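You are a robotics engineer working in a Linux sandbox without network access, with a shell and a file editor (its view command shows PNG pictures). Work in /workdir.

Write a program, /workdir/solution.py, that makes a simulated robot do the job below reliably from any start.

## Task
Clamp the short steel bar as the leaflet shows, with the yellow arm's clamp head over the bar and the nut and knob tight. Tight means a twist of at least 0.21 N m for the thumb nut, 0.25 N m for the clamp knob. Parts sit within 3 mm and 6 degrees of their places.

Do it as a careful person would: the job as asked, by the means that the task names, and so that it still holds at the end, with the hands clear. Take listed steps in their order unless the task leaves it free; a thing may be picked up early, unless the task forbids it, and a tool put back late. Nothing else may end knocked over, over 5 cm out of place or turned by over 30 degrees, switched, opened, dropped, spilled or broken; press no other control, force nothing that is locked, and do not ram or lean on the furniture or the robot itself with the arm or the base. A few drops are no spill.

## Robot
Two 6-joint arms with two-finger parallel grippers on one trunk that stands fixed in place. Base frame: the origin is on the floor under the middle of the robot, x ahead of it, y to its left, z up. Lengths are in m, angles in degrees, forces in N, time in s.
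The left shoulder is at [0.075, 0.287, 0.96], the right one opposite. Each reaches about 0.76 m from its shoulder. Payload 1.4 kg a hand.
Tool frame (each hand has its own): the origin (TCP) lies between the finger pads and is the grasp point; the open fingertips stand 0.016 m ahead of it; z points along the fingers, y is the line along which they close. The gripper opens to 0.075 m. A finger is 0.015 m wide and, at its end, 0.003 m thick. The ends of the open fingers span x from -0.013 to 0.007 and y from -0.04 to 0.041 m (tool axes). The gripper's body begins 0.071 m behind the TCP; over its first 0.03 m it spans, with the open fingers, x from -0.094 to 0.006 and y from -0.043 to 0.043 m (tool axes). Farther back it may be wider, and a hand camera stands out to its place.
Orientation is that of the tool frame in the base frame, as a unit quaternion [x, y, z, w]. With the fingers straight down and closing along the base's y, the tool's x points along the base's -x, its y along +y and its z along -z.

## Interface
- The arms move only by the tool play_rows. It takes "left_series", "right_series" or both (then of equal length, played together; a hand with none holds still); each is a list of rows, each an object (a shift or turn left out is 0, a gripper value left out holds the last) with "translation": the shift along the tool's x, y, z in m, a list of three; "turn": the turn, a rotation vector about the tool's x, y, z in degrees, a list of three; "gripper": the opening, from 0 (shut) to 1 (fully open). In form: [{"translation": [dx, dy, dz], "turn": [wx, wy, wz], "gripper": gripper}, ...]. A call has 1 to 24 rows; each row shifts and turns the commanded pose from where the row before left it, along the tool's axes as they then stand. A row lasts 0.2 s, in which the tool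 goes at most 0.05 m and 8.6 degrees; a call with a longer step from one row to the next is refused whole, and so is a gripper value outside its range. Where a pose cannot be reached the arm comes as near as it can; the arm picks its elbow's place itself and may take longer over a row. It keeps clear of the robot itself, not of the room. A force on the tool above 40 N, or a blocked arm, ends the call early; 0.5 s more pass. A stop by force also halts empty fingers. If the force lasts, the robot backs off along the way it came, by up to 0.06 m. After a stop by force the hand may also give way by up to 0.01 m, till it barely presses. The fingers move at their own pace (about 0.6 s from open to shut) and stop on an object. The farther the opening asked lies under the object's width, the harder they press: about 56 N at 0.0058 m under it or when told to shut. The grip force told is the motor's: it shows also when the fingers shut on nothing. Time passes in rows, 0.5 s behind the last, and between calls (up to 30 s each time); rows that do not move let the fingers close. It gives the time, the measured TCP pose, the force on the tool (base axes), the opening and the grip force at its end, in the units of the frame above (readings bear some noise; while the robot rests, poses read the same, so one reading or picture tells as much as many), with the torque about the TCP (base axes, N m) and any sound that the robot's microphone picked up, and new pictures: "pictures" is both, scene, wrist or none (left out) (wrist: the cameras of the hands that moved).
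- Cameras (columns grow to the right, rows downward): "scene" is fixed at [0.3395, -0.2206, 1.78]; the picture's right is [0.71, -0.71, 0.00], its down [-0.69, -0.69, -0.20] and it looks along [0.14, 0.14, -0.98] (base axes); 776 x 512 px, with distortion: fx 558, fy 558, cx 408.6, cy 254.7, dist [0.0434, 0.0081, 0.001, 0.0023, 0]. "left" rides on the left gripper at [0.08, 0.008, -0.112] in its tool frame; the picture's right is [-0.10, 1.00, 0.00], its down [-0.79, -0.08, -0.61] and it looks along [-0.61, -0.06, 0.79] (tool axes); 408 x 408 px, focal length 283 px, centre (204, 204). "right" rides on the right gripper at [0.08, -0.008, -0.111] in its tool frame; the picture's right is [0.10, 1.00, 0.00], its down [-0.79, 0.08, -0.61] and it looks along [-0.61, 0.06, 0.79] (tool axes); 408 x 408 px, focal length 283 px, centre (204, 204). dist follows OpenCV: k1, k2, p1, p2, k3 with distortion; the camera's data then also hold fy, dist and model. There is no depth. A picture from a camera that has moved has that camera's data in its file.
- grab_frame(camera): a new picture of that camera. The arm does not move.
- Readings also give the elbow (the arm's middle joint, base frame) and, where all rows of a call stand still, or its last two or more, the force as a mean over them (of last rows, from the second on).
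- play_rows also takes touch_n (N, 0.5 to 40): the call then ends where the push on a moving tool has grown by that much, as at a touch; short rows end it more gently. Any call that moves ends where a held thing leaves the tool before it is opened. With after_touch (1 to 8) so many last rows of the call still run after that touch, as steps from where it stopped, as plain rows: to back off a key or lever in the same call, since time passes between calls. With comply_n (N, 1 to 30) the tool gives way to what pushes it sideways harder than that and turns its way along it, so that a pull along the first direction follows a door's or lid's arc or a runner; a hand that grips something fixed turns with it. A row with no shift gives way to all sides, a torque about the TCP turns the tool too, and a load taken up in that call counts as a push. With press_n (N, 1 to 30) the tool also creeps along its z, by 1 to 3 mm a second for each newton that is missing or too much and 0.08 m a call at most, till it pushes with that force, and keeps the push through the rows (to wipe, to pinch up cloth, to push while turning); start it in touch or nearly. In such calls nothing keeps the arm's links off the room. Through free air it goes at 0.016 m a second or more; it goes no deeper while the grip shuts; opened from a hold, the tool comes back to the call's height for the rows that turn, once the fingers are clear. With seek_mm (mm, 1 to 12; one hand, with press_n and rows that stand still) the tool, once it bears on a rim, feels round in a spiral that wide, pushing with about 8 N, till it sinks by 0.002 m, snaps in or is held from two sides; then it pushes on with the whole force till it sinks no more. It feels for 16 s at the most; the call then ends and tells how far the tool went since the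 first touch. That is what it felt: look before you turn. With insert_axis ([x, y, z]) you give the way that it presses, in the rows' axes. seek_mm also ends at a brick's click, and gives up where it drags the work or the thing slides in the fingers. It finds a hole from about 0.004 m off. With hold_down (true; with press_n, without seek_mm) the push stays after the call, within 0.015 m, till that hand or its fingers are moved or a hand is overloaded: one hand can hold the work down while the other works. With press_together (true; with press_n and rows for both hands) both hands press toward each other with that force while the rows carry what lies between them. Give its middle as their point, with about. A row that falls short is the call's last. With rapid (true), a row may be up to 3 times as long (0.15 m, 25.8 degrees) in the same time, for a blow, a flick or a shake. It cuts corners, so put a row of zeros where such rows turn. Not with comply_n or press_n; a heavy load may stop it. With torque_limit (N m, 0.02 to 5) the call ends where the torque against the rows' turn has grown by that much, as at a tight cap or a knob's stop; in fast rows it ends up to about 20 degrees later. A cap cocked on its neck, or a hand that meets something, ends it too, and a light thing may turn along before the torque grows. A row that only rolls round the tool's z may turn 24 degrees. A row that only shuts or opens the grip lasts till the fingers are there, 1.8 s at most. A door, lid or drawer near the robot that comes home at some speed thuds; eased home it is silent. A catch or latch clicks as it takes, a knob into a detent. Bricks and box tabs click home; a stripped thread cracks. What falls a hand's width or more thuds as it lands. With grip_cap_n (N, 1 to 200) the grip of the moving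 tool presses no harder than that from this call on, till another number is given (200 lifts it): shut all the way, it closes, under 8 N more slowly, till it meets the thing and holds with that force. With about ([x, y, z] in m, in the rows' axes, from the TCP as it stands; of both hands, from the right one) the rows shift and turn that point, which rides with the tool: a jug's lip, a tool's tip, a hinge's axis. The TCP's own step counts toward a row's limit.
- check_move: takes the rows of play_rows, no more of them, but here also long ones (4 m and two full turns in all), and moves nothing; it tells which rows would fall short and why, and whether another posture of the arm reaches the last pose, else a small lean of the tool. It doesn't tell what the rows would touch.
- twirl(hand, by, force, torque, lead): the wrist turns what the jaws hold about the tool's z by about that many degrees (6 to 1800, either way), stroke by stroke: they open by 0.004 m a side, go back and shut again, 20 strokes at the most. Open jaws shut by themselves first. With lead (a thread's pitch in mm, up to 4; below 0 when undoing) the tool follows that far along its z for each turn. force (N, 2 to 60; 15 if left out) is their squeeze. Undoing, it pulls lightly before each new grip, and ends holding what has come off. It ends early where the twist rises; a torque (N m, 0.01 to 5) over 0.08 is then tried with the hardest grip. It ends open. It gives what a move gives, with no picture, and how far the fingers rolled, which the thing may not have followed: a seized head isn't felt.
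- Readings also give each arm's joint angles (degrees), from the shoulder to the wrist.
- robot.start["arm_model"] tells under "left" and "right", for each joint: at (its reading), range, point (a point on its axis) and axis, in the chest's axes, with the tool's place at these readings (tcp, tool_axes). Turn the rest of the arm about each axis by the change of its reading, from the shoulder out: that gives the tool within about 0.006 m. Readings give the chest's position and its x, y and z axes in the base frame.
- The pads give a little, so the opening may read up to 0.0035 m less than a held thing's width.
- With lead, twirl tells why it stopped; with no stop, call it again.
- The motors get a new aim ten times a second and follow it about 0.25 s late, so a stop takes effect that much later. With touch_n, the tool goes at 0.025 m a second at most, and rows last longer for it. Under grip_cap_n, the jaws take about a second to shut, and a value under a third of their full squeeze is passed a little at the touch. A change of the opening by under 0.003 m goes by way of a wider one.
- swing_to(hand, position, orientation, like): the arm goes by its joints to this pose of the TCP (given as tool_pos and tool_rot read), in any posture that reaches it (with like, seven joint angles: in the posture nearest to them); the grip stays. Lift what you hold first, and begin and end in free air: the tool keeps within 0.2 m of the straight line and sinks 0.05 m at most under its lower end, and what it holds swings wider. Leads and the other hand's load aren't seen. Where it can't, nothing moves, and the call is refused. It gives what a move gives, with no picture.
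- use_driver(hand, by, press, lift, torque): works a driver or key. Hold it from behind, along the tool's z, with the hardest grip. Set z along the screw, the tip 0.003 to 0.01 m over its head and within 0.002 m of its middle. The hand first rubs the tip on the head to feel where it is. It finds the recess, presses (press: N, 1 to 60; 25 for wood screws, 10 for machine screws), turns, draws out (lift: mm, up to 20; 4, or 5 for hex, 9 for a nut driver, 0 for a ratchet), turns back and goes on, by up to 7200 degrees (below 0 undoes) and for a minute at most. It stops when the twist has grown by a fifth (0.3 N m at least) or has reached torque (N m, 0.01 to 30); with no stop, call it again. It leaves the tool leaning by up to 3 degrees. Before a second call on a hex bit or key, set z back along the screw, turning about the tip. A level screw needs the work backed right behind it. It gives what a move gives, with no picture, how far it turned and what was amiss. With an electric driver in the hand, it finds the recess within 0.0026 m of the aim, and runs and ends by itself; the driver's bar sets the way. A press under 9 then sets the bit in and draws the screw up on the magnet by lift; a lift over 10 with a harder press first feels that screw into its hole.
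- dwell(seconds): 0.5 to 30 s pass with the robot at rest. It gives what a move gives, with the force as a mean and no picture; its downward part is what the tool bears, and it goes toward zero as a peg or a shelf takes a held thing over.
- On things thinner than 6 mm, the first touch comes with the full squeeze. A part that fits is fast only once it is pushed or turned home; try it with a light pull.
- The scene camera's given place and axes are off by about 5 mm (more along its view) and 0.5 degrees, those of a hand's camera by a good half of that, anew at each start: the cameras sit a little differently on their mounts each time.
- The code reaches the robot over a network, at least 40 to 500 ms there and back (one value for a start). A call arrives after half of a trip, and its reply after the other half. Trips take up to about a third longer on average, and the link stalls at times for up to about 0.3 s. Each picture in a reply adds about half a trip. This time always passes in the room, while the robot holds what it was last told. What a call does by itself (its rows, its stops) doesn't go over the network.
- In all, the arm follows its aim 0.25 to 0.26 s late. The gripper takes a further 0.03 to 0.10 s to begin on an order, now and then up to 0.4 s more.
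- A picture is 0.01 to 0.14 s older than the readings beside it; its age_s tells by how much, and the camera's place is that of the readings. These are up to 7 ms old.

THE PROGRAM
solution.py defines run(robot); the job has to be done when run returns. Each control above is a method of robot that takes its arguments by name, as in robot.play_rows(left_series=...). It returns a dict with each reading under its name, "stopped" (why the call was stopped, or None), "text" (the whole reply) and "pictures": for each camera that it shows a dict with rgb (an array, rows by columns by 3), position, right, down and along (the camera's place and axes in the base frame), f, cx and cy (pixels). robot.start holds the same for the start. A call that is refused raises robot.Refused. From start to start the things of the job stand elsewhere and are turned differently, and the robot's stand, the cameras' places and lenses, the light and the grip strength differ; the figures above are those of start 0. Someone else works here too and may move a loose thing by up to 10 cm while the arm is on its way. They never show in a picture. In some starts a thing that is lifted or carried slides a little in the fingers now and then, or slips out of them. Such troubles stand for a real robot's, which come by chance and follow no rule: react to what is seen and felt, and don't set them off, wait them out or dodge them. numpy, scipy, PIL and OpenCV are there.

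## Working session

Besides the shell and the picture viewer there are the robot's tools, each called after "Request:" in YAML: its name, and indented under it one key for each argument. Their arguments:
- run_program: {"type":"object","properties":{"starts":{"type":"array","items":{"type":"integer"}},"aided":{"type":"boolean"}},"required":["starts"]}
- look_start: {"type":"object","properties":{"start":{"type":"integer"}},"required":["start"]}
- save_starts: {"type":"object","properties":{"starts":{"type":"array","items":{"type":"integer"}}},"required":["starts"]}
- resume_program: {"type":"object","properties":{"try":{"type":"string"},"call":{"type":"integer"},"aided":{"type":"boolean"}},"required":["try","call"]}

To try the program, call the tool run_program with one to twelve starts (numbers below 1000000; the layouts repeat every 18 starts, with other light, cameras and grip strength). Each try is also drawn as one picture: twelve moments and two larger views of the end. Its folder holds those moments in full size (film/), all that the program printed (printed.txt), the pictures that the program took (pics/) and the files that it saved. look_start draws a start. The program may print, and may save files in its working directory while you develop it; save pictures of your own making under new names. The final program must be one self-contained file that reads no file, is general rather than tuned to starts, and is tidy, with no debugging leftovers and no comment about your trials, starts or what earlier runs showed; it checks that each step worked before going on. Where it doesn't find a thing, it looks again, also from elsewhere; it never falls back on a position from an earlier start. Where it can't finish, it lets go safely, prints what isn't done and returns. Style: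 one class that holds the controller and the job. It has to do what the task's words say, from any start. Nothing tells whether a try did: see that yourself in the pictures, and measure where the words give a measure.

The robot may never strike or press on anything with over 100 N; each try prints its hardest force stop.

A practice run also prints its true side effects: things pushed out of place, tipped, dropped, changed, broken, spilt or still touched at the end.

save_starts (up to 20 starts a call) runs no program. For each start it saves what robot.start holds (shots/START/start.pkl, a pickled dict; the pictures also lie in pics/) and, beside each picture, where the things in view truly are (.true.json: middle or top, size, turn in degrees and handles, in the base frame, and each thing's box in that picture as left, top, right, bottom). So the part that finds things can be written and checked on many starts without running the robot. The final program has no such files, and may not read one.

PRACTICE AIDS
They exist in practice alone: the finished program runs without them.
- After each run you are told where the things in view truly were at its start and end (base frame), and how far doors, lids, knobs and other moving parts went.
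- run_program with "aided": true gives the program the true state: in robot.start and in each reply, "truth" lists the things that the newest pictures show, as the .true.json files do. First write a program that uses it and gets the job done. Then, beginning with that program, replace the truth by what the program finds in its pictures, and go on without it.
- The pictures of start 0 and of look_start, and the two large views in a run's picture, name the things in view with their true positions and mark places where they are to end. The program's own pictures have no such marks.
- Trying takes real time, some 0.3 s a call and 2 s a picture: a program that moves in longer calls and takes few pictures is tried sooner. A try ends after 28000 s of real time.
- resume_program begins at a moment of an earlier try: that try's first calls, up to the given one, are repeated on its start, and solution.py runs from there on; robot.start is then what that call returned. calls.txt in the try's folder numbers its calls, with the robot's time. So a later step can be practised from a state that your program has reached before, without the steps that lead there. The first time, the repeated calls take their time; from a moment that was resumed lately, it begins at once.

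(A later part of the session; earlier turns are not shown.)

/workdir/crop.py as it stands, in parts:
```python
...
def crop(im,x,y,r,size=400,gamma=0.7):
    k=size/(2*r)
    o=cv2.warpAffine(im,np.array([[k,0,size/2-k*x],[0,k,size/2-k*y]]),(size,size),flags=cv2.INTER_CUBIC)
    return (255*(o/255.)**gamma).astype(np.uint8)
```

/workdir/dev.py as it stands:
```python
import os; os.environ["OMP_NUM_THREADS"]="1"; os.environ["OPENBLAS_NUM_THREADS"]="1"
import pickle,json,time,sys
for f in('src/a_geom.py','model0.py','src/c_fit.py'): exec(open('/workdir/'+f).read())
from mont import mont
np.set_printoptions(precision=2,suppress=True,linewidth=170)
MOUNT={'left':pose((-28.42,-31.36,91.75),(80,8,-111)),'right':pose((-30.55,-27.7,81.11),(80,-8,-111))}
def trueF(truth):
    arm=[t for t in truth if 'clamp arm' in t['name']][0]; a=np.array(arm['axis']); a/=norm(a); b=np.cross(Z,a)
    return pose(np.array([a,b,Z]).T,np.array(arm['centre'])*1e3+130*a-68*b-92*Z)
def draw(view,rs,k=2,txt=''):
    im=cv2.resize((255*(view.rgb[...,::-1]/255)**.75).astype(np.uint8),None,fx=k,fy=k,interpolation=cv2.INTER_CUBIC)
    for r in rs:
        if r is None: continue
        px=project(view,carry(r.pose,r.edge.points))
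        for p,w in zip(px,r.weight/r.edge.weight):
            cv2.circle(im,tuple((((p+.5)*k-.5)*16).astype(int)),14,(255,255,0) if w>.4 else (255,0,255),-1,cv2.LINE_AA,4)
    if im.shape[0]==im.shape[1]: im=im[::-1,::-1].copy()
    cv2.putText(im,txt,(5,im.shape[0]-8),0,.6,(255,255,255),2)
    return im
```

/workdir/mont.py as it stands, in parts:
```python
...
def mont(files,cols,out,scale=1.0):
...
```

```bash
cd /workdir && cat t.py t2.py t3.py lay.py mont.py crop.py rect.py; python lay.py | head -80; ls runs/004_start6 runs/004_start6/* | head -30; ls v
```

```text
from ba import *
g,obs=pickle.load(open('obs.pkl','rb')); S=fixture(G); D=[]
for o in obs:
    if o.run=='scene': continue
    r=fit(o.view,S,o.T,o.cov*4,o.others,o.up)
    F=o.F@shift(-4,-6)
    D.append(dict(run=o.run,h=o.h,i=o.i,q=o.q,told=o.view.told,cam=F@inv(r.pose),T=r.pose,info=r.info,F=F,share=r.share,matched=r.matched))
pickle.dump(D,open('cams.pkl','wb'))
from dev import *
from kin import Kin
D=pickle.load(open('cams.pkl','rb')); st=pickle.load(open('shots/6/start.pkl','rb'))
def axes(k,q):
    T=np.eye(4); P=[];A=[]
    for p,a,d in zip(k.pt,k.ax,q-k.at):
        P.append(carry(T,p)); A.append(T[:3,:3]@a); R=pose(a*d); R[:3,3]=p-R[:3,:3]@p; T=T@R
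    return np.array(P),np.array(A),T@k.home
def grav(k,q):
    P,A,T=axes(k,q); com=[(P[1]+P[2])/2,(P[2]+P[3])/2,P[3],carry(T,(-44,0,-166)),carry(T,(-40,0,-100))]; m=[1.4,1.0,.45,.4,.7]
    return np.array([sum(np.cross(c-P[j],-9.81*mm*Z)@A[j] for n,(c,mm) in enumerate(zip(com,m)) if n+1>=j)/1e3 for j in range(6)])
for run in('004_start24','004_start6'):
  for h in('right','left'):
    d=[x for x in D if x['run']==run and x['h']==h and x['matched']>70]; k=Kin(st,h)
    for x in d: x['g']=grav(k,x['q']); x['qt']=x['q']
    def res(p,mode,raw=False):
        out=[]
        for x in d:
            q=x['q']; dq=p[:6]+(p[18:24]*x['g'] if mode>0 else 0)+(p[24:30]*(q-k.at)/100 if mode>1 else 0)
            cam=twisted(k.fk(q+dq)@inv(k.fk(q))@x['told'],p[6:12]); Fp=twisted(x['F'],p[12:18])
            e=twist_between(x['T'],inv(cam)@Fp)
            if raw: out.append(twist_between(cam@inv(MOUNT[h]),Fp@inv(x['T'])@inv(MOUNT[h]))); continue
            A=adjoint(inv(x['T'])@inv(MOUNT[h])); C=inv(x['info']+1e-4*np.eye(6))+A@np.diag([.1]*3+[.3]*3)**2@A.T
            out.append(np.linalg.cholesky(inv(C)).T@e)
        if raw: return np.array(out)
        return np.r_[np.concatenate(out),p[:6]/3,p[6:9]/.2,p[9:12]/1.7,p[12:15]/.05,p[15:18]/.5,p[18:24]/1,p[24:]/2]
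    for mode in(0,1,2):
        r=least_squares(res,np.zeros(30),args=(mode,)); e=res(r.x,mode,True)
        print(run,h,len(d),mode,'chi',np.sqrt(np.mean(r.fun**2)).round(2),'rms',np.sqrt((e**2).mean(0)),'off',r.x[:6],'mount',r.x[6:12],'F',r.x[15:18],'c',r.x[18:24] if mode else '',r.x[24:] if mode>1 else '')
exec(open('t2.py').read().split("for run in(")[0])
for run in('004_start24','004_start6'):
  L=[l for l in pickle.load(open(f'runs/{run}/log.pkl','rb')) if l['tag']]
  for h in('right','left'):
    d=[x for x in D if x['run']==run and x['h']==h and x['matched']>50]; k=Kin(st,h)
    rows=[];ys=[];Ws=[]
    for x in d:
        q=x['q']; P,A,T=axes(k,q); g=grav(k,q); l=L[x['i']]; qc=k.ik(pose(l['cmd'][1],l['cmd'][0]*1e3))[0]
        qp=np.array(L[x['i']-1][h+'_joint angles'])[[0,1,3,4,5,6]]
        tool=x['told']@inv(MOUNT[h]); Ai=adjoint(inv(tool))
        J=Ai@np.vstack([A.T,np.radians(np.cross(P,A)).T])
        x['f']=dict(off=(J,3),mount=(adjoint(MOUNT[h]),np.array([.2]*3+[1.7]*3)),base=(Ai@adjoint(shift(*k.pt[0])),np.array([.5]*3+[3]*3)),g=(J*g,.5),sg=(J*np.tanh(g/.1),1),dirn=(J*np.sign(q-qp),1),lag=(J*(qc-q),1),lin=(J*(q-k.at)/100,2),
           sin=(np.hstack([J*np.sin(np.radians(q)),J*np.cos(np.radians(q))]),2))
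        x['y']=twist_between(tool,x['cam']@inv(MOUNT[h]))
        B=adjoint(inv(MOUNT[h])@x['T']) if 0 else adjoint(MOUNT[h]@x['T']); x['C']=B@inv(x['info']+1e-4*np.eye(6))@B.T
        x['y']=twist_between(tool,x['cam']@inv(MOUNT[h]))
    for fs in([],['g'],['sg'],['dirn'],['lag'],['lin'],['sin'],['dirn','g'],['dirn','g','sg']):
        fs=['off','mount','base']+fs
        M=[np.hstack([x['f'][f][0] for f in fs]) for x in d]; s=np.concatenate([np.ones(d[0]['f'][f][0].shape[1])*d[0]['f'][f][1] for f in fs])
        W=[inv(x['C']+np.diag([.1]*3+[.3]*3)**2) for x in d]
        H=np.diag(1/s**2)+sum(m.T@w@m for m,w in zip(M,W)); b=sum(m.T@w@x['y'] for m,w,x in zip(M,W,d)); p=np.linalg.solve(H,b)
        e=np.array([x['y']-m@np.linalg.solve(H-m.T@w@m,b-m.T@w@x['y']) for m,w,x in zip(M,W,d)])
        print(run[-2:],h,len(d),fs[3:],'loo chi %.2f'%np.sqrt(np.mean([a@w@a/6 for a,w in zip(e,W)])),np.sqrt(np.median(e**2,0)),p[18:] if len(fs)>3 else p)
import json,pickle,numpy as np,sys
for s in range(18):
    d=pickle.load(open(f'shots/{s}/start.pkl','rb'))
    th={}
    for c in ['scene','left','right']:
        for t in json.load(open(f'shots/{s}/pics/000_{c}.true.json'))['things']:
            th[(t['name'],tuple(t['centre']))]=t
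    p=d['pictures']['scene']
    print(s,'cam',p['position'],p['f'],p['rgb'].shape,'L',d['left_tool_pos'],'R',d['right_tool_pos'],d['pictures']['left']['f'],d['pictures']['left']['rgb'].shape)
    arm=[t for t in th.values() if 'arm' in t['name']]
    if not arm: print('noarm',[k for k in th]); continue
    arm=arm[0]; a=np.array(arm['axis'][:2]); a/=np.linalg.norm(a); b=np.array([-a[1],a[0]]); ang=np.degrees(np.arctan2(a[1],a[0]))
    o=np.array(arm['centre'][:2])
    print('   arm',arm['centre'],'ang %.0f'%ang,arm['shut_open'],arm['now'],' | '.join('%s %.0f,%.0f y%.0f'%(t['name'].split()[-1],1e3*(np.array(t['centre'][:2])-o)@a,1e3*(np.array(t['centre'][:2])-o)@b,t['yaw']-ang) for t in sorted(th.values(),key=lambda t:t['name']) if t is not arm and 'yaw' in t))
import sys,cv2,numpy as np
def mont(files,cols,out,scale=1.0):
    ims=[cv2.imread(f) if isinstance(f,str) else f for f in files]
    ims=[cv2.resize(i,None,fx=scale,fy=scale,interpolation=cv2.INTER_CUBIC if scale>1 else cv2.INTER_AREA) for i in ims]
    h=max(i.shape[0] for i in ims); w=max(i.shape[1] for i in ims)
    rows=(len(ims)+cols-1)//cols
    M=np.zeros((rows*h,cols*w,3),np.uint8)
    for k,i in enumerate(ims):
        M[(k//cols)*h:(k//cols)*h+i.shape[0],(k%cols)*w:(k%cols)*w+i.shape[1]]=i
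    cv2.imwrite(out,M)
if __name__=="__main__":
    mont(sys.argv[4:],int(sys.argv[2]),sys.argv[1],float(sys.argv[3]))
import cv2,pickle,numpy as np
from mont import mont
def crop(im,x,y,r,size=400,gamma=0.7):
    k=size/(2*r)
    o=cv2.warpAffine(im,np.array([[k,0,size/2-k*x],[0,k,size/2-k*y]]),(size,size),flags=cv2.INTER_CUBIC)
    return (255*(o/255.)**gamma).astype(np.uint8)
import pickle,json,numpy as np,cv2
def proj(p,X):
    R=np.array([p['right'],p['down'],p['along']]); c=(X-p['position'])@R.T
    x,y=c[...,0]/c[...,2],c[...,1]/c[...,2]
    if 'dist' in p:
        k1,k2,p1,p2,k3=p['dist']; r2=x*x+y*y; f=1+k1*r2+k2*r2*r2+k3*r2**3
        x,y=x*f+2*p1*x*y+p2*(r2+2*x*x),y*f+p1*(r2+2*y*y)+2*p2*x*y
    return np.stack([p['f']*x+p['cx']-.5,p.get('fy',p['f'])*y+p['cy']-.5],-1)
def rect(p,o,ang,z,ur=(-160,400),vr=(-260,100),s=2.5):
    a=np.array([np.cos(np.radians(ang)),np.sin(np.radians(ang)),0]); b=np.array([-a[1],a[0],0])
    U,V=np.meshgrid(np.arange(ur[0],ur[1],1/s),np.arange(vr[1],vr[0],-1/s))
    X=np.array([o[0],o[1],z])+U[...,None]*a/1e3+V[...,None]*b/1e3
    m=proj(p,X).astype(np.float32)
    im=cv2.remap(p['rgb'][...,::-1],m[...,0],m[...,1],cv2.INTER_CUBIC)
    im=np.ascontiguousarray(im)
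    for u in range(ur[0],ur[1],20):
        cv2.putText(im,str(u),(int((u-ur[0])*s)-8,12),0,.35,(255,255,255))
        for v in range(vr[0],vr[1],20):
            cv2.circle(im,(int((u-ur[0])*s),int((vr[1]-v)*s)),1,(255,255,0),-1)
    for v in range(vr[0],vr[1],20): cv2.putText(im,str(v),(0,int((vr[1]-v)*s)+4),0,.35,(255,255,255))
    return im
if __name__=='__main__':
    d=pickle.load(open('shots/6/start.pkl','rb'))
    cv2.imwrite('v/a.png',rect(d['pictures']['scene'],(0.447,0.108),-45,0.748))
0 cam [ 0.3395 -0.2206  1.78  ] 558.0 (512, 776, 3) L [0.2575, 0.0886, 1.0024] R [0.2867, -0.169, 1.0022] 282.9 (408, 408, 3)
   arm [0.483, 0.073, 0.832] ang -45 [0.0, 0.164] 0.0 knob 427,-163 y-32 | stop -153,78 y-70 | pin 285,-69 y0 | bar -115,-58 y0 | ram 345,-68 y0 | nut 320,-171 y35 | block -103,-182 y93 | block -246,-110 y28
1 cam [0.013  0.0314 1.4848] 357.3 (512, 776, 3) L [0.3188, 0.2295, 1.0008] R [0.2879, -0.4296, 0.9992] 282.9 (408, 408, 3)
   arm [0.483, 0.143, 0.832] ang -45 [0.0, 0.164] 0.0 knob 262,44 y-16 | stop -265,-127 y131 | pin 284,-68 y0 | leaflet -36,213 y-4 | bar -115,-58 y0 | ram 344,-67 y0 | pinion -515,-28 y0 | nut 252,-180 y-92 | block -248,30 y-49 | block -163,-158 y-22
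2 cam [-0.3335  0.0083  1.4143] 706.3 (512, 776, 3) L [0.2918, 0.1603, 1.0016] R [0.2744, -0.4473, 1.0005] 282.9 (408, 408, 3)
   arm [0.447, 0.108, 0.832] ang -45 [0.0, 0.164] 0.0 knob 274,-156 y202 | stop -134,71 y115 | pin 285,-67 y0 | bar -114,-57 y0 | ram 345,-68 y0 | nut 436,-1 y69 | block -231,-14 y20 | block -166,-183 y-13
3 cam [ 0.069  -0.1017  2.1215] 706.3 (512, 776, 3) L [0.3113, 0.3347, 1.0018] R [0.3965, -0.302, 0.8848] 282.9 (408, 408, 3)
   arm [0.483, 0.285, 0.832] ang -45 [0.0, 0.164] 0.0 flange -525,-118 y0 | knob 273,8 y-122 | stop -193,42 y74 | pin 285,-69 y0 | leaflet -64,223 y-8 | bar -115,-58 y0 | ram 345,-68 y0 | pinion -515,-28 y0 | nut 289,-152 y-124 | block -208,-116 y-107 | block -111,-161 y36
4 cam [ 0.4559 -0.6065  1.6904] 592.4 (512, 776, 3) L [0.2568, 0.0916, 1.002] R [0.2587, -0.4641, 1.0005] 282.9 (408, 408, 3)
   arm [0.447, 0.108, 0.832] ang -45 [0.0, 0.164] 0.0 knob 255,55 y-28 | stop -265,21 y213 | pin 285,-67 y0 | leaflet -76,194 y-3 | bar -114,-57 y0 | ram 346,-67 y0 | nut 384,-141 y-18 | block -121,-200 y48 | block -189,-71 y223
5 cam [ 0.4007 -0.2243  1.7748] 488.6 (512, 776, 3) L [0.3071, 0.1365, 1.0024] R [0.2996, -0.1464, 1.0022] 282.9 (408, 408, 3)
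   arm [0.447, 0.108, 0.832] ang -45 [0.0, 0.164] 0.0 knob 282,-199 y201 | stop -235,-125 y-16 | pin 285,-67 y0 | leaflet 46,228 y8 | bar -114,-57 y0 | ram 346,-67 y0 | nut 422,-47 y147 | block -169,-37 y71 | block -153,-204 y132
6 cam [ 0.3515 -0.6582  1.6352] 683.2 (512, 776, 3) L [0.3048, 0.135, 1.0024] R [0.2735, -0.4526, 1.0005] 282.9 (408, 408, 3)
   arm [0.447, 0.108, 0.832] ang -45 [0.0, 0.164] 0.0 knob 432,-91 y104 | stop -234,54 y-5 | pin 285,-67 y0 | leaflet 14,283 y-10 | bar -114,-57 y0 | ram 346,-67 y0 | nut 261,-153 y198 | block -173,-135 y67 | block -151,57 y1
7 cam [ 0.3613 -0.3068  1.7596] 704.5 (512, 776, 3) L [0.3021, 0.1455, 1.002] R [0.3027, -0.1409, 1.0026] 282.9 (408, 408, 3)
   arm [0.447, 0.108, 0.832] ang -45 [0.0, 0.164] 0.0 knob 295,-189 y-10 | stop -180,4 y-19 | pin 285,-67 y0 | leaflet -17,218 y-7 | bar -114,-57 y0 | ram 346,-67 y0 | nut 349,2 y127 | block -153,-183 y50 | block -202,-95 y141
8 cam [ 0.3239 -0.481   2.1165] 706.3 (512, 776, 3) L [0.3049, 0.1347, 1.0021] R [0.2756, -0.4459, 1.0264] 282.9 (408, 408, 3)
   arm [0.483, 0.143, 0.832] ang -45 [0.0, 0.164] 0.0 knob 388,-172 y31 | stop -279,-12 y111 | pin 284,-68 y0 | bar -115,-58 y0 | ram 344,-67 y0 | nut 255,-233 y176 | block -128,-180 y-1 | block -115,121 y172
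9 cam [0.1424 0.353  1.6914] 621.8 (512, 776, 3) L [0.3053, 0.3008, 1.0] R [0.1716, -0.5337, 1.0003] 282.9 (408, 408, 3)
noarm [('vee block', (0.515, -0.027, 0.755)), ('vee block', (0.383, -0.079, 0.755)), ('end stop', (0.46, 0.108, 0.753)), ('short steel bar', (0.485, -0.076, 0.76)), ('index pin', (0.475, -0.475, 0.767)), ('small ram', (0.475, -0.535, 0.776)), ('thumb nut', (0.552, -0.506, 0.748)), ('clamp knob', (0.391, -0.614, 0.754)), ('brass flange', (0.425, 0.335, 0.749)), ('flat parts box right front ear', (0.403, 0.458, 0.741)), ('steel pinion', (0.515, 0.325, 0.748)), ('flat parts box right side', (0.487, 0.458, 0.741)), ('flat parts box inner wall', (0.358, 0.575, 0.741)), ('flat parts box wall top', (0.381, 0.575, 0.741)), ('flat parts box front wall', (0.405, 0.575, 0.741)), ('shaft collar', (0.605, 0.335, 0.748))]
10 cam [0.0076 0.3254 1.633 ] 689.8 (512, 776, 3) L [0.3048, 0.3028, 0.9989] R [0.1574, -0.5425, 0.9992] 282.9 (408, 408, 3)
noarm [('vee block', (0.325, -0.085, 0.755)), ('vee block', (0.44, 0.009, 0.755)), ('end stop', (0.357, 0.009, 0.753)), ('short steel bar', (0.485, -0.076, 0.76)), ('index pin', (0.475, -0.475, 0.767)), ('small ram', (0.475, -0.535, 0.776)), ('thumb nut', (0.57, -0.55, 0.748)), ('clamp knob', (0.316, -0.376, 0.754)), ('brass flange', (0.425, 0.335, 0.749)), ('flat parts box right front ear', (0.403, 0.458, 0.741)), ('steel pinion', (0.515, 0.325, 0.748)), ('flat parts box right side', (0.487, 0.458, 0.741)), ('flat parts box inner wall', (0.358, 0.575, 0.741)), ('flat parts box wall top', (0.381, 0.575, 0.741)), ('flat parts box front wall', (0.405, 0.575, 0.741)), ('shaft collar', (0.605, 0.335, 0.748))]
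11 cam [ 0.1015 -0.2918  2.0936] 706.3 (512, 776, 3) L [0.2953, 0.1478, 1.0016] R [0.3011, -0.1413, 1.0025] 282.9 (408, 408, 3)
   arm [0.447, 0.108, 0.832] ang -45 [0.0, 0.164] 0.0 knob 407,-25 y92 | stop -231,-126 y21 | pin 285,-67 y0 | leaflet 3,263 y-5 | bar -114,-57 y0 | ram 346,-67 y0 | nut 261,-136 y-45 | block -111,-176 y-70 | block -191,49 y149
12 cam [-1.0671 -0.0346  1.7235] 706.3 (512, 776, 3) L [0.3036, 0.1423, 1.0025] R [0.2532, -0.471, 1.0223] 282.9 (408, 408, 3)
   arm [0.483, 0.073, 0.832] ang -45 [0.0, 0.164] 0.0 knob 263,-175 y83 | pin 285,-69 y0 | leaflet -47,203 y0 | bar -115,-58 y0 | ram 345,-68 y0 | nut 404,-163 y18 | block -220,16 y31 | block -182,-195 y-78
13 cam [-0.6296 -0.1619  1.5249] 706.3 (512, 776, 3) L [0.2553, 0.0949, 1.0017] R [0.3006, -0.152, 1.0043] 282.9 (408, 408, 3)
   arm [0.447, 0.108, 0.832] ang -45 [0.0, 0.164] 0.0 knob 250,54 y-2 | stop -180,8 y-89 | pin 285,-67 y0 | bar -114,-57 y0 | ram 346,-67 y0 | nut 426,-128 y1 | block -115,-190 y99 | block -206,-170 y69
14 cam [-0.0818  0.4054  1.5951] 706.3 (512, 776, 3) L [0.3055, 0.3003, 1.0009] R [0.2842, -0.4295, 1.0014] 282.9 (408, 408, 3)
   arm [0.493, -0.24, 0.832] ang -90 [0.0, 0.164] 0.0 flange -525,-118 y0 | knob 369,-187 y139 | stop -180,92 y162 | pin 285,-68 y0 | bar -114,-58 y0 | ram 345,-68 y0 | pinion -515,-28 y0 | nut 361,37 y-3 | block -212,-185 y193 | block -187,-93 y-38
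15 cam [ 0.461  -0.3429  1.7985] 475.5 (512, 776, 3) L [0.2543, 0.0969, 1.002] R [0.2606, -0.4653, 1.0009] 282.9 (408, 408, 3)
   arm [0.447, 0.108, 0.832] ang -45 [0.0, 0.164] 0.0 knob 293,62 y-129 | stop -161,52 y223 | pin 285,-67 y0 | bar -114,-57 y0 | ram 346,-67 y0 | nut 322,-169 y104 | block -133,-163 y222 | block -283,-88 y128
16 cam [-0.0034  0.4422  1.6283] 706.3 (512, 776, 3) L [0.3057, 0.2979, 1.0279] R [0.3116, -0.4011, 1.0297] 282.9 (408, 408, 3)
   arm [0.443, -0.29, 0.832] ang -90 [0.0, 0.164] 0.0 flange -525,-118 y0 | knob 348,-186 y235 | stop -224,-119 y224 | pin 285,-68 y0 | bar -114,-58 y0 | ram 345,-68 y0 | pinion -515,-28 y0 | nut 385,42 y26 | block -135,-196 y10 | block -167,86 y-28
17 cam [ 0.178  -0.2803  1.8068] 593.2 (512, 776, 3) L [0.3135, 0.2407, 1.0012] R [0.2842, -0.4312, 1.0002] 282.9 (408, 408, 3)
   arm [0.483, 0.143, 0.832] ang -45 [0.0, 0.164] 0.0 knob 322,19 y131 | stop -233,-111 y11 | pin 284,-68 y0 | leaflet 76,201 y-7 | collar -526,62 y0 | bar -115,-58 y0 | ram 344,-67 y0 | nut 295,-209 y182 | block -284,47 y-45 | block -168,-180 y-37
runs/004_start6/calls.txt
runs/004_start6/film.png
runs/004_start6/log.pkl
runs/004_start6/printed.txt
runs/004_start6/solution.py

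runs/004_start6:
calls.txt
film
film.png
log.pkl
pics
printed.txt
solution.py

runs/004_start6/film:
00_0s.png
01_14s.png
02_29s.png
03_42s.png
04_58s.png
05_69s.png
06_81s.png
07_104s.png
08_115s.png
09_129s.png
10_146s.png
11_154s.png

runs/004_start6/pics:
a.png
b.png
c.png
left.png
right.png
```

View /workdir/start0/pics/000_scene.png

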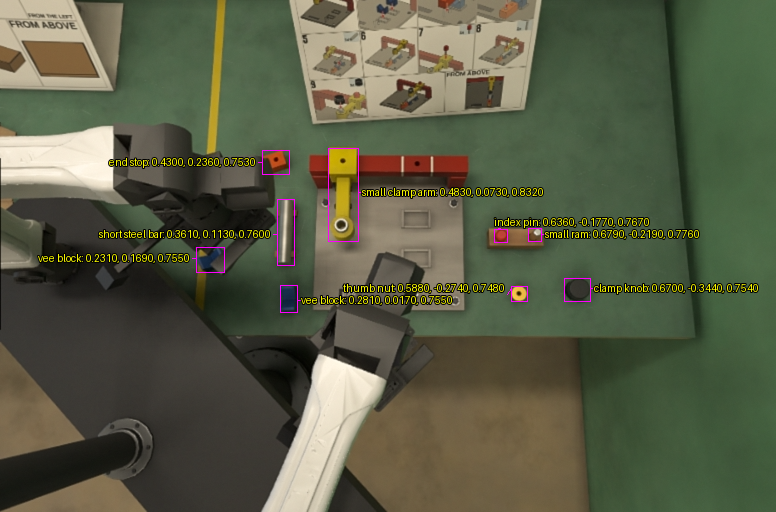

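```bash
cd /workdir && cat > t4.py <<'E'
from dev import *
for run in('004_start24','004_start6'):
    L=[l for l in pickle.load(open(f'runs/{run}/log.pkl','rb')) if l['tag']]
    ims=[]
    for i,l in enumerate(L):
        h=l['hand']; im=l['pictures'][h]['rgb'][::-1,::-1,::-1].copy()
        im=(255*(im/255)**.75).astype(np.uint8)
        cv2.putText(im,'%d %s %s %.0f'%(i,h,l['tag'],l[h+'_width']*1e3),(5,30),0,1,(255,255,255),2); ims.append(im)
    mont(ims,8,f'v/{run}.png',0.55)
print(L[0]['truth'])
E
python t4.py; ls -la runs/004_start6/pics v
```

```text
[{'name': 'vee block', 'centre': [0.229, 0.135, 0.755], 'size': [0.045, 0.025, 0.03], 'yaw': 22.0, 'tilt': 0, 'foot_top_z': [0.74, 0.77]}, {'name': 'vee block', 'centre': [0.381, 0.255, 0.755], 'size': [0.045, 0.025, 0.03], 'yaw': -44.0, 'tilt': 0, 'foot_top_z': [0.74, 0.77]}, {'name': 'end stop', 'centre': [0.32, 0.312, 0.753], 'size': [0.028, 0.064, 0.026], 'yaw': -50.0, 'tilt': 0, 'foot_top_z': [0.74, 0.766]}, {'name': 'short steel bar', 'centre': [0.326, 0.148, 0.76], 'size': [0.025, 0.12, 0.025], 'yaw': -45.0, 'tilt': 4, 'foot_top_z': [0.747, 0.774]}, {'name': 'index pin', 'centre': [0.601, -0.141, 0.767], 'size': [0.022, 0.022, 0.05], 'yaw': -45.0, 'tilt': 0, 'foot_top_z': [0.742, 0.792]}, {'name': 'small ram', 'centre': [0.644, -0.184, 0.776], 'size': [0.014, 0.014, 0.072], 'yaw': -45.0, 'tilt': 0, 'foot_top_z': [0.74, 0.812]}, {'name': 'thumb nut', 'centre': [0.523, -0.185, 0.748], 'size': [0.028, 0.028, 0.015], 'yaw': 153.0, 'tilt': 0, 'foot_top_z': [0.74, 0.755]}, {'name': 'clamp knob', 'centre': [0.688, -0.262, 0.754], 'size': [0.04, 0.04, 0.028], 'yaw': 59.0, 'tilt': 0, 'foot_top_z': [0.74, 0.769]}, {'name': 'small clamp arm', 'centre': [0.447, 0.108, 0.832], 'handles': [[0.438, 0.099, 0.832]], 'moves':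 'slides', 'axis': [0.71, -0.71, 0.0], 'now': 0.0, 'shut_open': [0.0, 0.164]}, {'name': 'flat parts box right lid wing', 'centre': [0.057, 0.648, 0.741], 'handles': [[0.071, 0.648, 0.741]], 'moves': 'turns', 'axis': [-0.71, -0.71, 0.0], 'pivot': [0.045, 0.657, 0.741], 'now': 0.0, 'shut_open': [90.0, 0.0]}, {'name': 'leaflet', 'centre': [0.2, 0.816, 0.873], 'size': [0.42, 0.193, 0.265], 'yaw': -45.0, 'tilt': 0, 'foot_top_z': [0.74, 1.005]}, {'name': 'leaflet', 'centre': [0.657, 0.298, 0.873], 'size': [0.42, 0.193, 0.265], 'yaw': -55.0, 'tilt': 0, 'foot_top_z': [0.74, 1.005]}]
runs/004_start6/pics:
total 11584
drwxr-xr-x 2 agent agent   4096 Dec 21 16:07 .
drwxr-xr-x 4 agent agent   4096 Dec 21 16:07 ..
-rw-r--r-- 1 agent agent    200 Jan  1  1970 000_left.json
-rw-r--r-- 1 agent agent 215982 Jan  1  1970 000_left.png
-rw-r--r-- 1 agent agent    199 Jan  1  1970 000_right.json
-rw-r--r-- 1 agent agent 184914 Jan  1  1970 000_right.png
-rw-r--r-- 1 agent agent    272 Jan  1  1970 000_scene.json
-rw-r--r-- 1 agent agent 543382 Jan  1  1970 000_scene.png
-rw-r--r-- 1 agent agent    196 Jan  1  1970 002_right.json
-rw-r--r-- 1 agent agent 194261 Jan  1  1970 002_right.png
-rw-r--r-- 1 agent agent    197 Jan  1  1970 004_right.json
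-rw-r--r-- 1 agent agent 194291 Jan  1  1970 004_right.png
-rw-r--r-- 1 agent agent    198 Jan  1  1970 005_right.json
-rw-r--r-- 1 agent agent 186190 Jan  1  1970 005_right.png
-rw-r--r-- 1 agent agent    196 Jan  1  1970 006_right.json
-rw-r--r-- 1 agent agent 187069 Jan  1  1970 006_right.png
-rw-r--r-- 1 agent agent    199 Jan  1  1970 008_right.json
-rw-r--r-- 1 agent agent 197466 Jan  1  1970 008_right.png
-rw-r--r-- 1 agent agent    197 Jan  1  1970 009_right.json
-rw-r--r-- 1 agent agent 196904 Jan  1  1970 009_right.png
-rw-r--r-- 1 agent agent    200 Jan  1  1970 010_right.json
-rw-r--r-- 1 agent agent 188875 Jan  1  1970 010_right.png
-rw-r--r-- 1 agent agent    199 Jan  1  1970 012_right.json
-rw-r--r-- 1 agent agent 191192 Jan  1  1970 012_right.png
-rw-r--r-- 1 agent agent    203 Jan  1  1970 013_right.json
-rw-r--r-- 1 agent agent 220556 Jan  1  1970 013_right.png
-rw-r--r-- 1 agent agent    200 Jan  1  1970 015_right.json
-rw-r--r-- 1 agent agent 211989 Jan  1  1970 015_right.png
-rw-r--r-- 1 agent agent    201 Jan  1  1970 016_right.json
-rw-r--r-- 1 agent agent 222458 Jan  1  1970 016_right.png
-rw-r--r-- 1 agent agent    197 Jan  1  1970 017_right.json
-rw-r--r-- 1 agent agent 208276 Jan  1  1970 017_right.png
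-rw-r--r-- 1 agent agent    203 Jan  1  1970 019_right.json
-rw-r--r-- 1 agent agent 223124 Jan  1  1970 019_right.png
-rw-r--r-- 1 agent agent    201 Jan  1  1970 020_right.json
-rw-r--r-- 1 agent agent 218503 Jan  1  1970 020_right.png
-rw-r--r-- 1 agent agent    200 Jan  1  1970 022_right.json
-rw-r--r-- 1 agent agent 227045 Jan  1  1970 022_right.png
-rw-r--r-- 1 agent agent    201 Jan  1  1970 023_right.json
-rw-r--r-- 1 agent agent 227868 Jan  1  1970 023_right.png
-rw-r--r-- 1 agent agent    196 Jan  1  1970 024_right.json
-rw-r--r-- 1 agent agent 186971 Jan  1  1970 024_right.png
-rw-r--r-- 1 agent agent    199 Jan  1  1970 026_right.json
-rw-r--r-- 1 agent agent 199648 Jan  1  1970 026_right.png
-rw-r--r-- 1 agent agent    197 Jan  1  1970 027_right.json
-rw-r--r-- 1 agent agent 200111 Jan  1  1970 027_right.png
-rw-r--r-- 1 agent agent    198 Jan  1  1970 028_right.json
-rw-r--r-- 1 agent agent 192493 Jan  1  1970 028_right.png
-rw-r--r-- 1 agent agent    199 Jan  1  1970 030_right.json
-rw-r--r-- 1 agent agent 184188 Jan  1  1970 030_right.png
-rw-r--r-- 1 agent agent    198 Jan  1  1970 031_right.json
-rw-r--r-- 1 agent agent 186283 Jan  1  1970 031_right.png
-rw-r--r-- 1 agent agent    199 Jan  1  1970 033_right.json
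-rw-r--r-- 1 agent agent 179200 Jan  1  1970 033_right.png
-rw-r--r-- 1 agent agent    199 Jan  1  1970 034_right.json
-rw-r--r-- 1 agent agent 177213 Jan  1  1970 034_right.png
-rw-r--r-- 1 agent agent    200 Jan  1  1970 037_right.json
-rw-r--r-- 1 agent agent 186349 Jan  1  1970 037_right.png
-rw-r--r-- 1 agent agent    272 Jan  1  1970 037_scene.json
-rw-r--r-- 1 agent agent 542802 Jan  1  1970 037_scene.png
-rw-r--r-- 1 agent agent    199 Jan  1  1970 038_left.json
-rw-r--r-- 1 agent agent 197101 Jan  1  1970 038_left.png
-rw-r--r-- 1 agent agent    200 Jan  1  1970 040_left.json
-rw-r--r-- 1 agent agent 199178 Jan  1  1970 040_left.png
-rw-r--r-- 1 agent agent    201 Jan  1  1970 041_left.json
-rw-r--r-- 1 agent agent 188819 Jan  1  1970 041_left.png
-rw-r--r-- 1 agent agent    197 Jan  1  1970 042_left.json
-rw-r--r-- 1 agent agent 202476 Jan  1  1970 042_left.png
-rw-r--r-- 1 agent agent    196 Jan  1  1970 044_left.json
-rw-r--r-- 1 agent agent 201529 Jan  1  1970 044_left.png
-rw-r--r-- 1 agent agent    197 Jan  1  1970 047_left.json
-rw-r--r-- 1 agent agent 201823 Jan  1  1970 047_left.png
-rw-r--r-- 1 agent agent    200 Jan  1  1970 048_left.json
-rw-r--r-- 1 agent agent 203607 Jan  1  1970 048_left.png
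-rw-r--r-- 1 agent agent    197 Jan  1  1970 050_left.json
-rw-r--r-- 1 agent agent 205740 Jan  1  1970 050_left.png
-rw-r--r-- 1 agent agent    196 Jan  1  1970 051_left.json
-rw-r--r-- 1 agent agent 205075 Jan  1  1970 051_left.png
-rw-r--r-- 1 agent agent    199 Jan  1  1970 053_left.json
-rw-r--r-- 1 agent agent 212660 Jan  1  1970 053_left.png
-rw-r--r-- 1 agent agent    199 Jan  1  1970 054_left.json
-rw-r--r-- 1 agent agent 208671 Jan  1  1970 054_left.png
-rw-r--r-- 1 agent agent    198 Jan  1  1970 056_left.json
-rw-r--r-- 1 agent agent 205987 Jan  1  1970 056_left.png
-rw-r--r-- 1 agent agent    199 Jan  1  1970 057_left.json
-rw-r--r-- 1 agent agent 181184 Jan  1  1970 057_left.png
-rw-r--r-- 1 agent agent    199 Jan  1  1970 058_left.json
-rw-r--r-- 1 agent agent 182999 Jan  1  1970 058_left.png
-rw-r--r-- 1 agent agent    199 Jan  1  1970 060_left.json
-rw-r--r-- 1 agent agent 183765 Jan  1  1970 060_left.png
-rw-r--r-- 1 agent agent    197 Jan  1  1970 061_left.json
-rw-r--r-- 1 agent agent 188874 Jan  1  1970 061_left.png
-rw-r--r-- 1 agent agent    197 Jan  1  1970 062_left.json
-rw-r--r-- 1 agent agent 181866 Jan  1  1970 062_left.png
-rw-r--r-- 1 agent agent    197 Jan  1  1970 063_left.json
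-rw-r--r-- 1 agent agent 187530 Jan  1  1970 063_left.png
-rw-r--r-- 1 agent agent    199 Jan  1  1970 065_left.json
-rw-r--r-- 1 agent agent 193002 Jan  1  1970 065_left.png
-rw-r--r-- 1 agent agent    199 Jan  1  1970 066_left.json
-rw-r--r-- 1 agent agent 188193 Jan  1  1970 066_left.png
-rw-r--r-- 1 agent agent    199 Jan  1  1970 067_left.json
-rw-r--r-- 1 agent agent 191863 Jan  1  1970 067_left.png
-rw-r--r-- 1 agent agent    202 Jan  1  1970 069_left.json
-rw-r--r-- 1 agent agent 189443 Jan  1  1970 069_left.png
-rw-r--r-- 1 agent agent    199 Jan  1  1970 071_left.json
-rw-r--r-- 1 agent agent 212590 Jan  1  1970 071_left.png
-rw-r--r-- 1 agent agent    272 Jan  1  1970 071_scene.json
-rw-r--r-- 1 agent agent 543353 Jan  1  1970 071_scene.png

v:
total 13752
drwxr-xr-x 2 agent agent    4096 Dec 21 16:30 .
drwxr-xr-x 9 agent agent    4096 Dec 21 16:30 ..
-rw-r--r-- 1 agent agent 3069012 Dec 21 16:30 004_start24.png
-rw-r--r-- 1 agent agent 3106191 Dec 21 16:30 004_start6.png
-rw-r--r-- 1 agent agent 2329972 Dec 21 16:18 a.png
-rw-r--r-- 1 agent agent 1817941 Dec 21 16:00 b.png
-rw-r--r-- 1 agent agent 2932950 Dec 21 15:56 c.png
-rw-r--r-- 1 agent agent  427577 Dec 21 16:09 left.png
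-rw-r--r-- 1 agent agent  375362 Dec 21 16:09 right.png
```

View /workdir/v/004_start24.png

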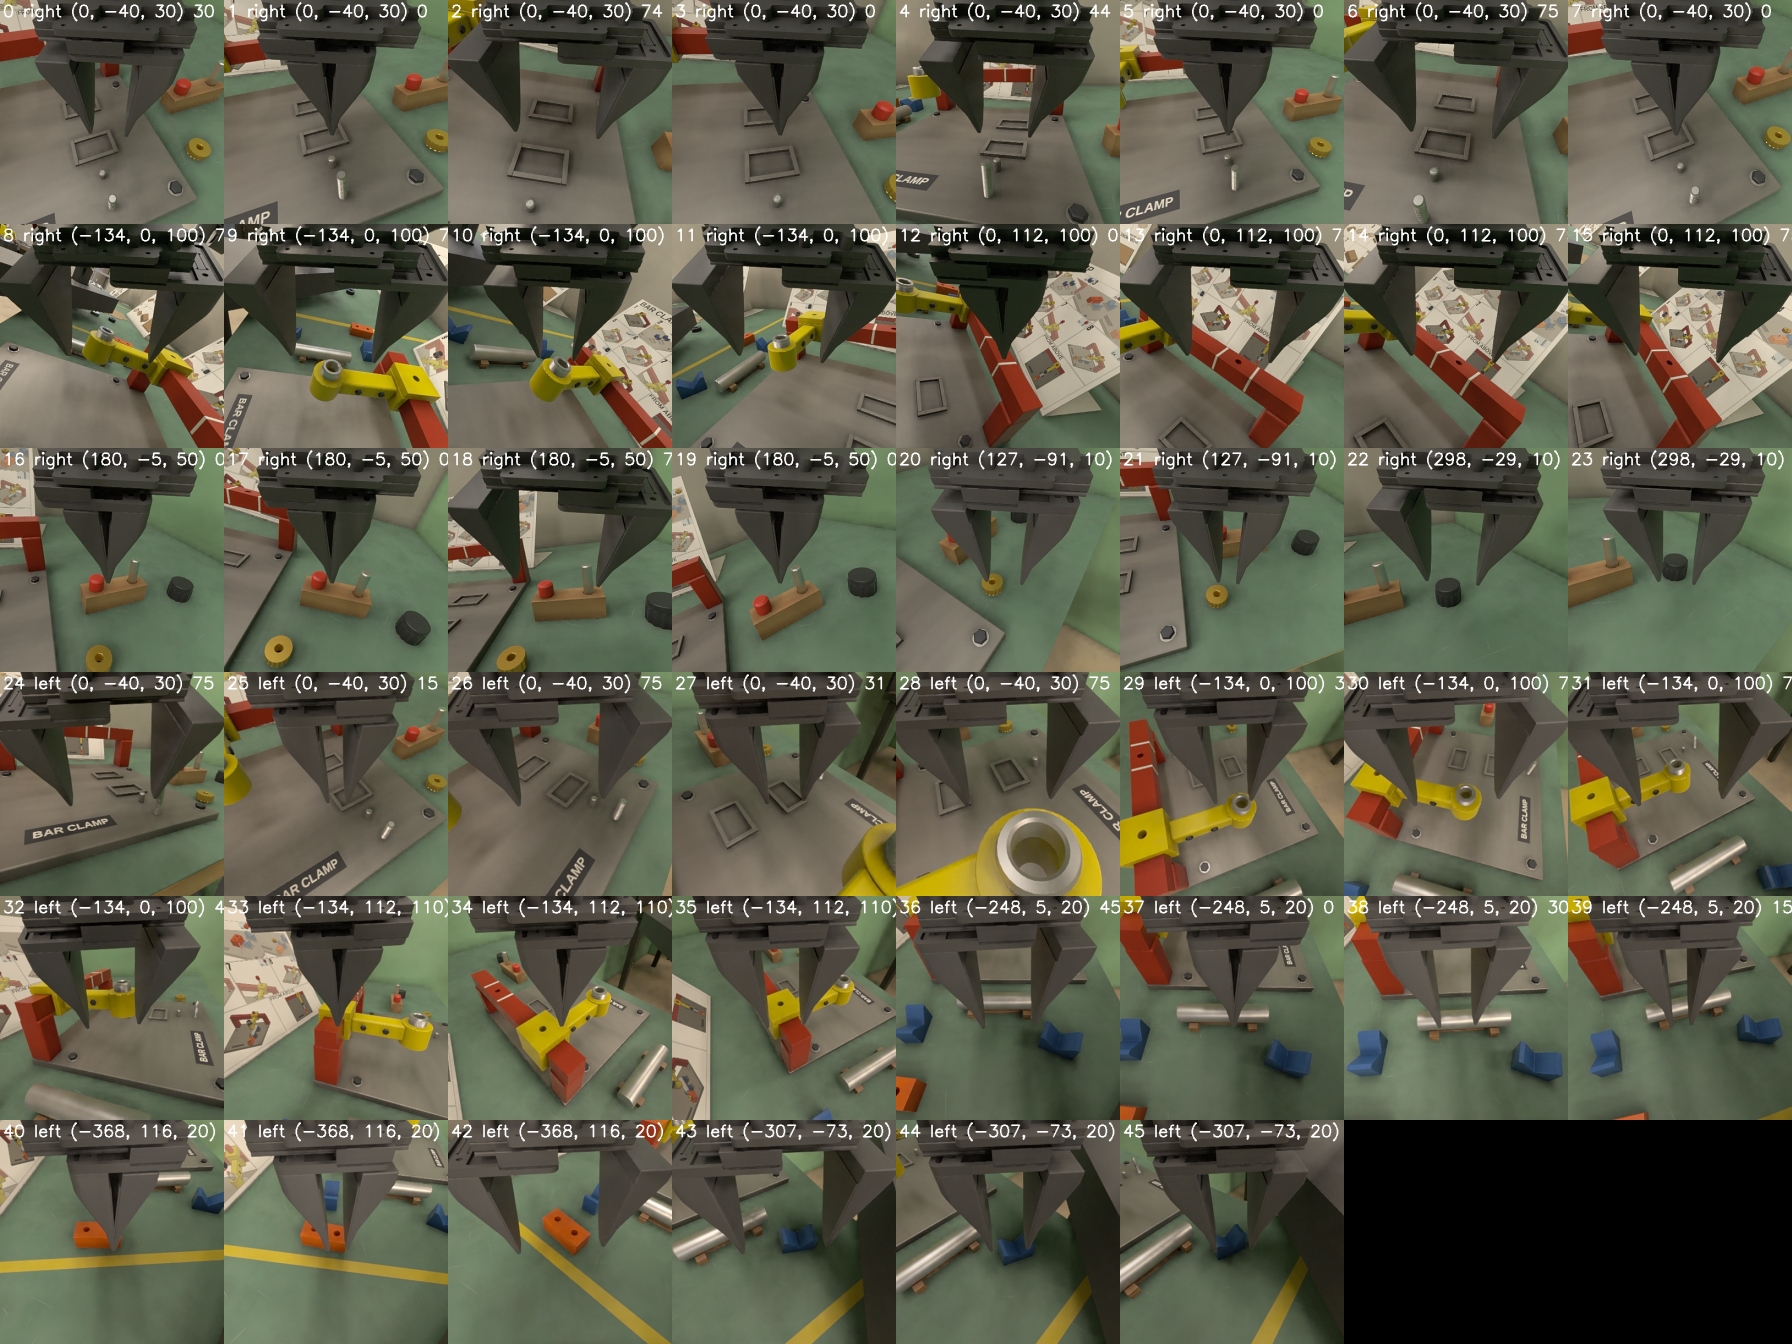

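```bash
cd /workdir && cat > t4.py <<'E'
from dev import *
from crop import crop
L=[l for l in pickle.load(open(f'runs/004_start24/log.pkl','rb')) if l['tag']]
ims=[]
for i,x,y,r in[(38,190,165,40),(38,22,157,40),(37,168,160,40),(42,118,110,40),(40,95,113,35),(17,55,200,25),(18,62,212,25),(17,188,180,25),(19,190,133,25),(18,120,145,50),(39,93,115,55),(28,145,180,65)]:
    l=L[i]; im=l['pictures'][l['hand']]['rgb'][::-1,::-1,::-1].copy()
    ims.append(crop(im,x/.55,y/.55,r/.55,440))
mont(ims,4,'v/a.png')
E
python t4.py
```

```text
(no output)
```

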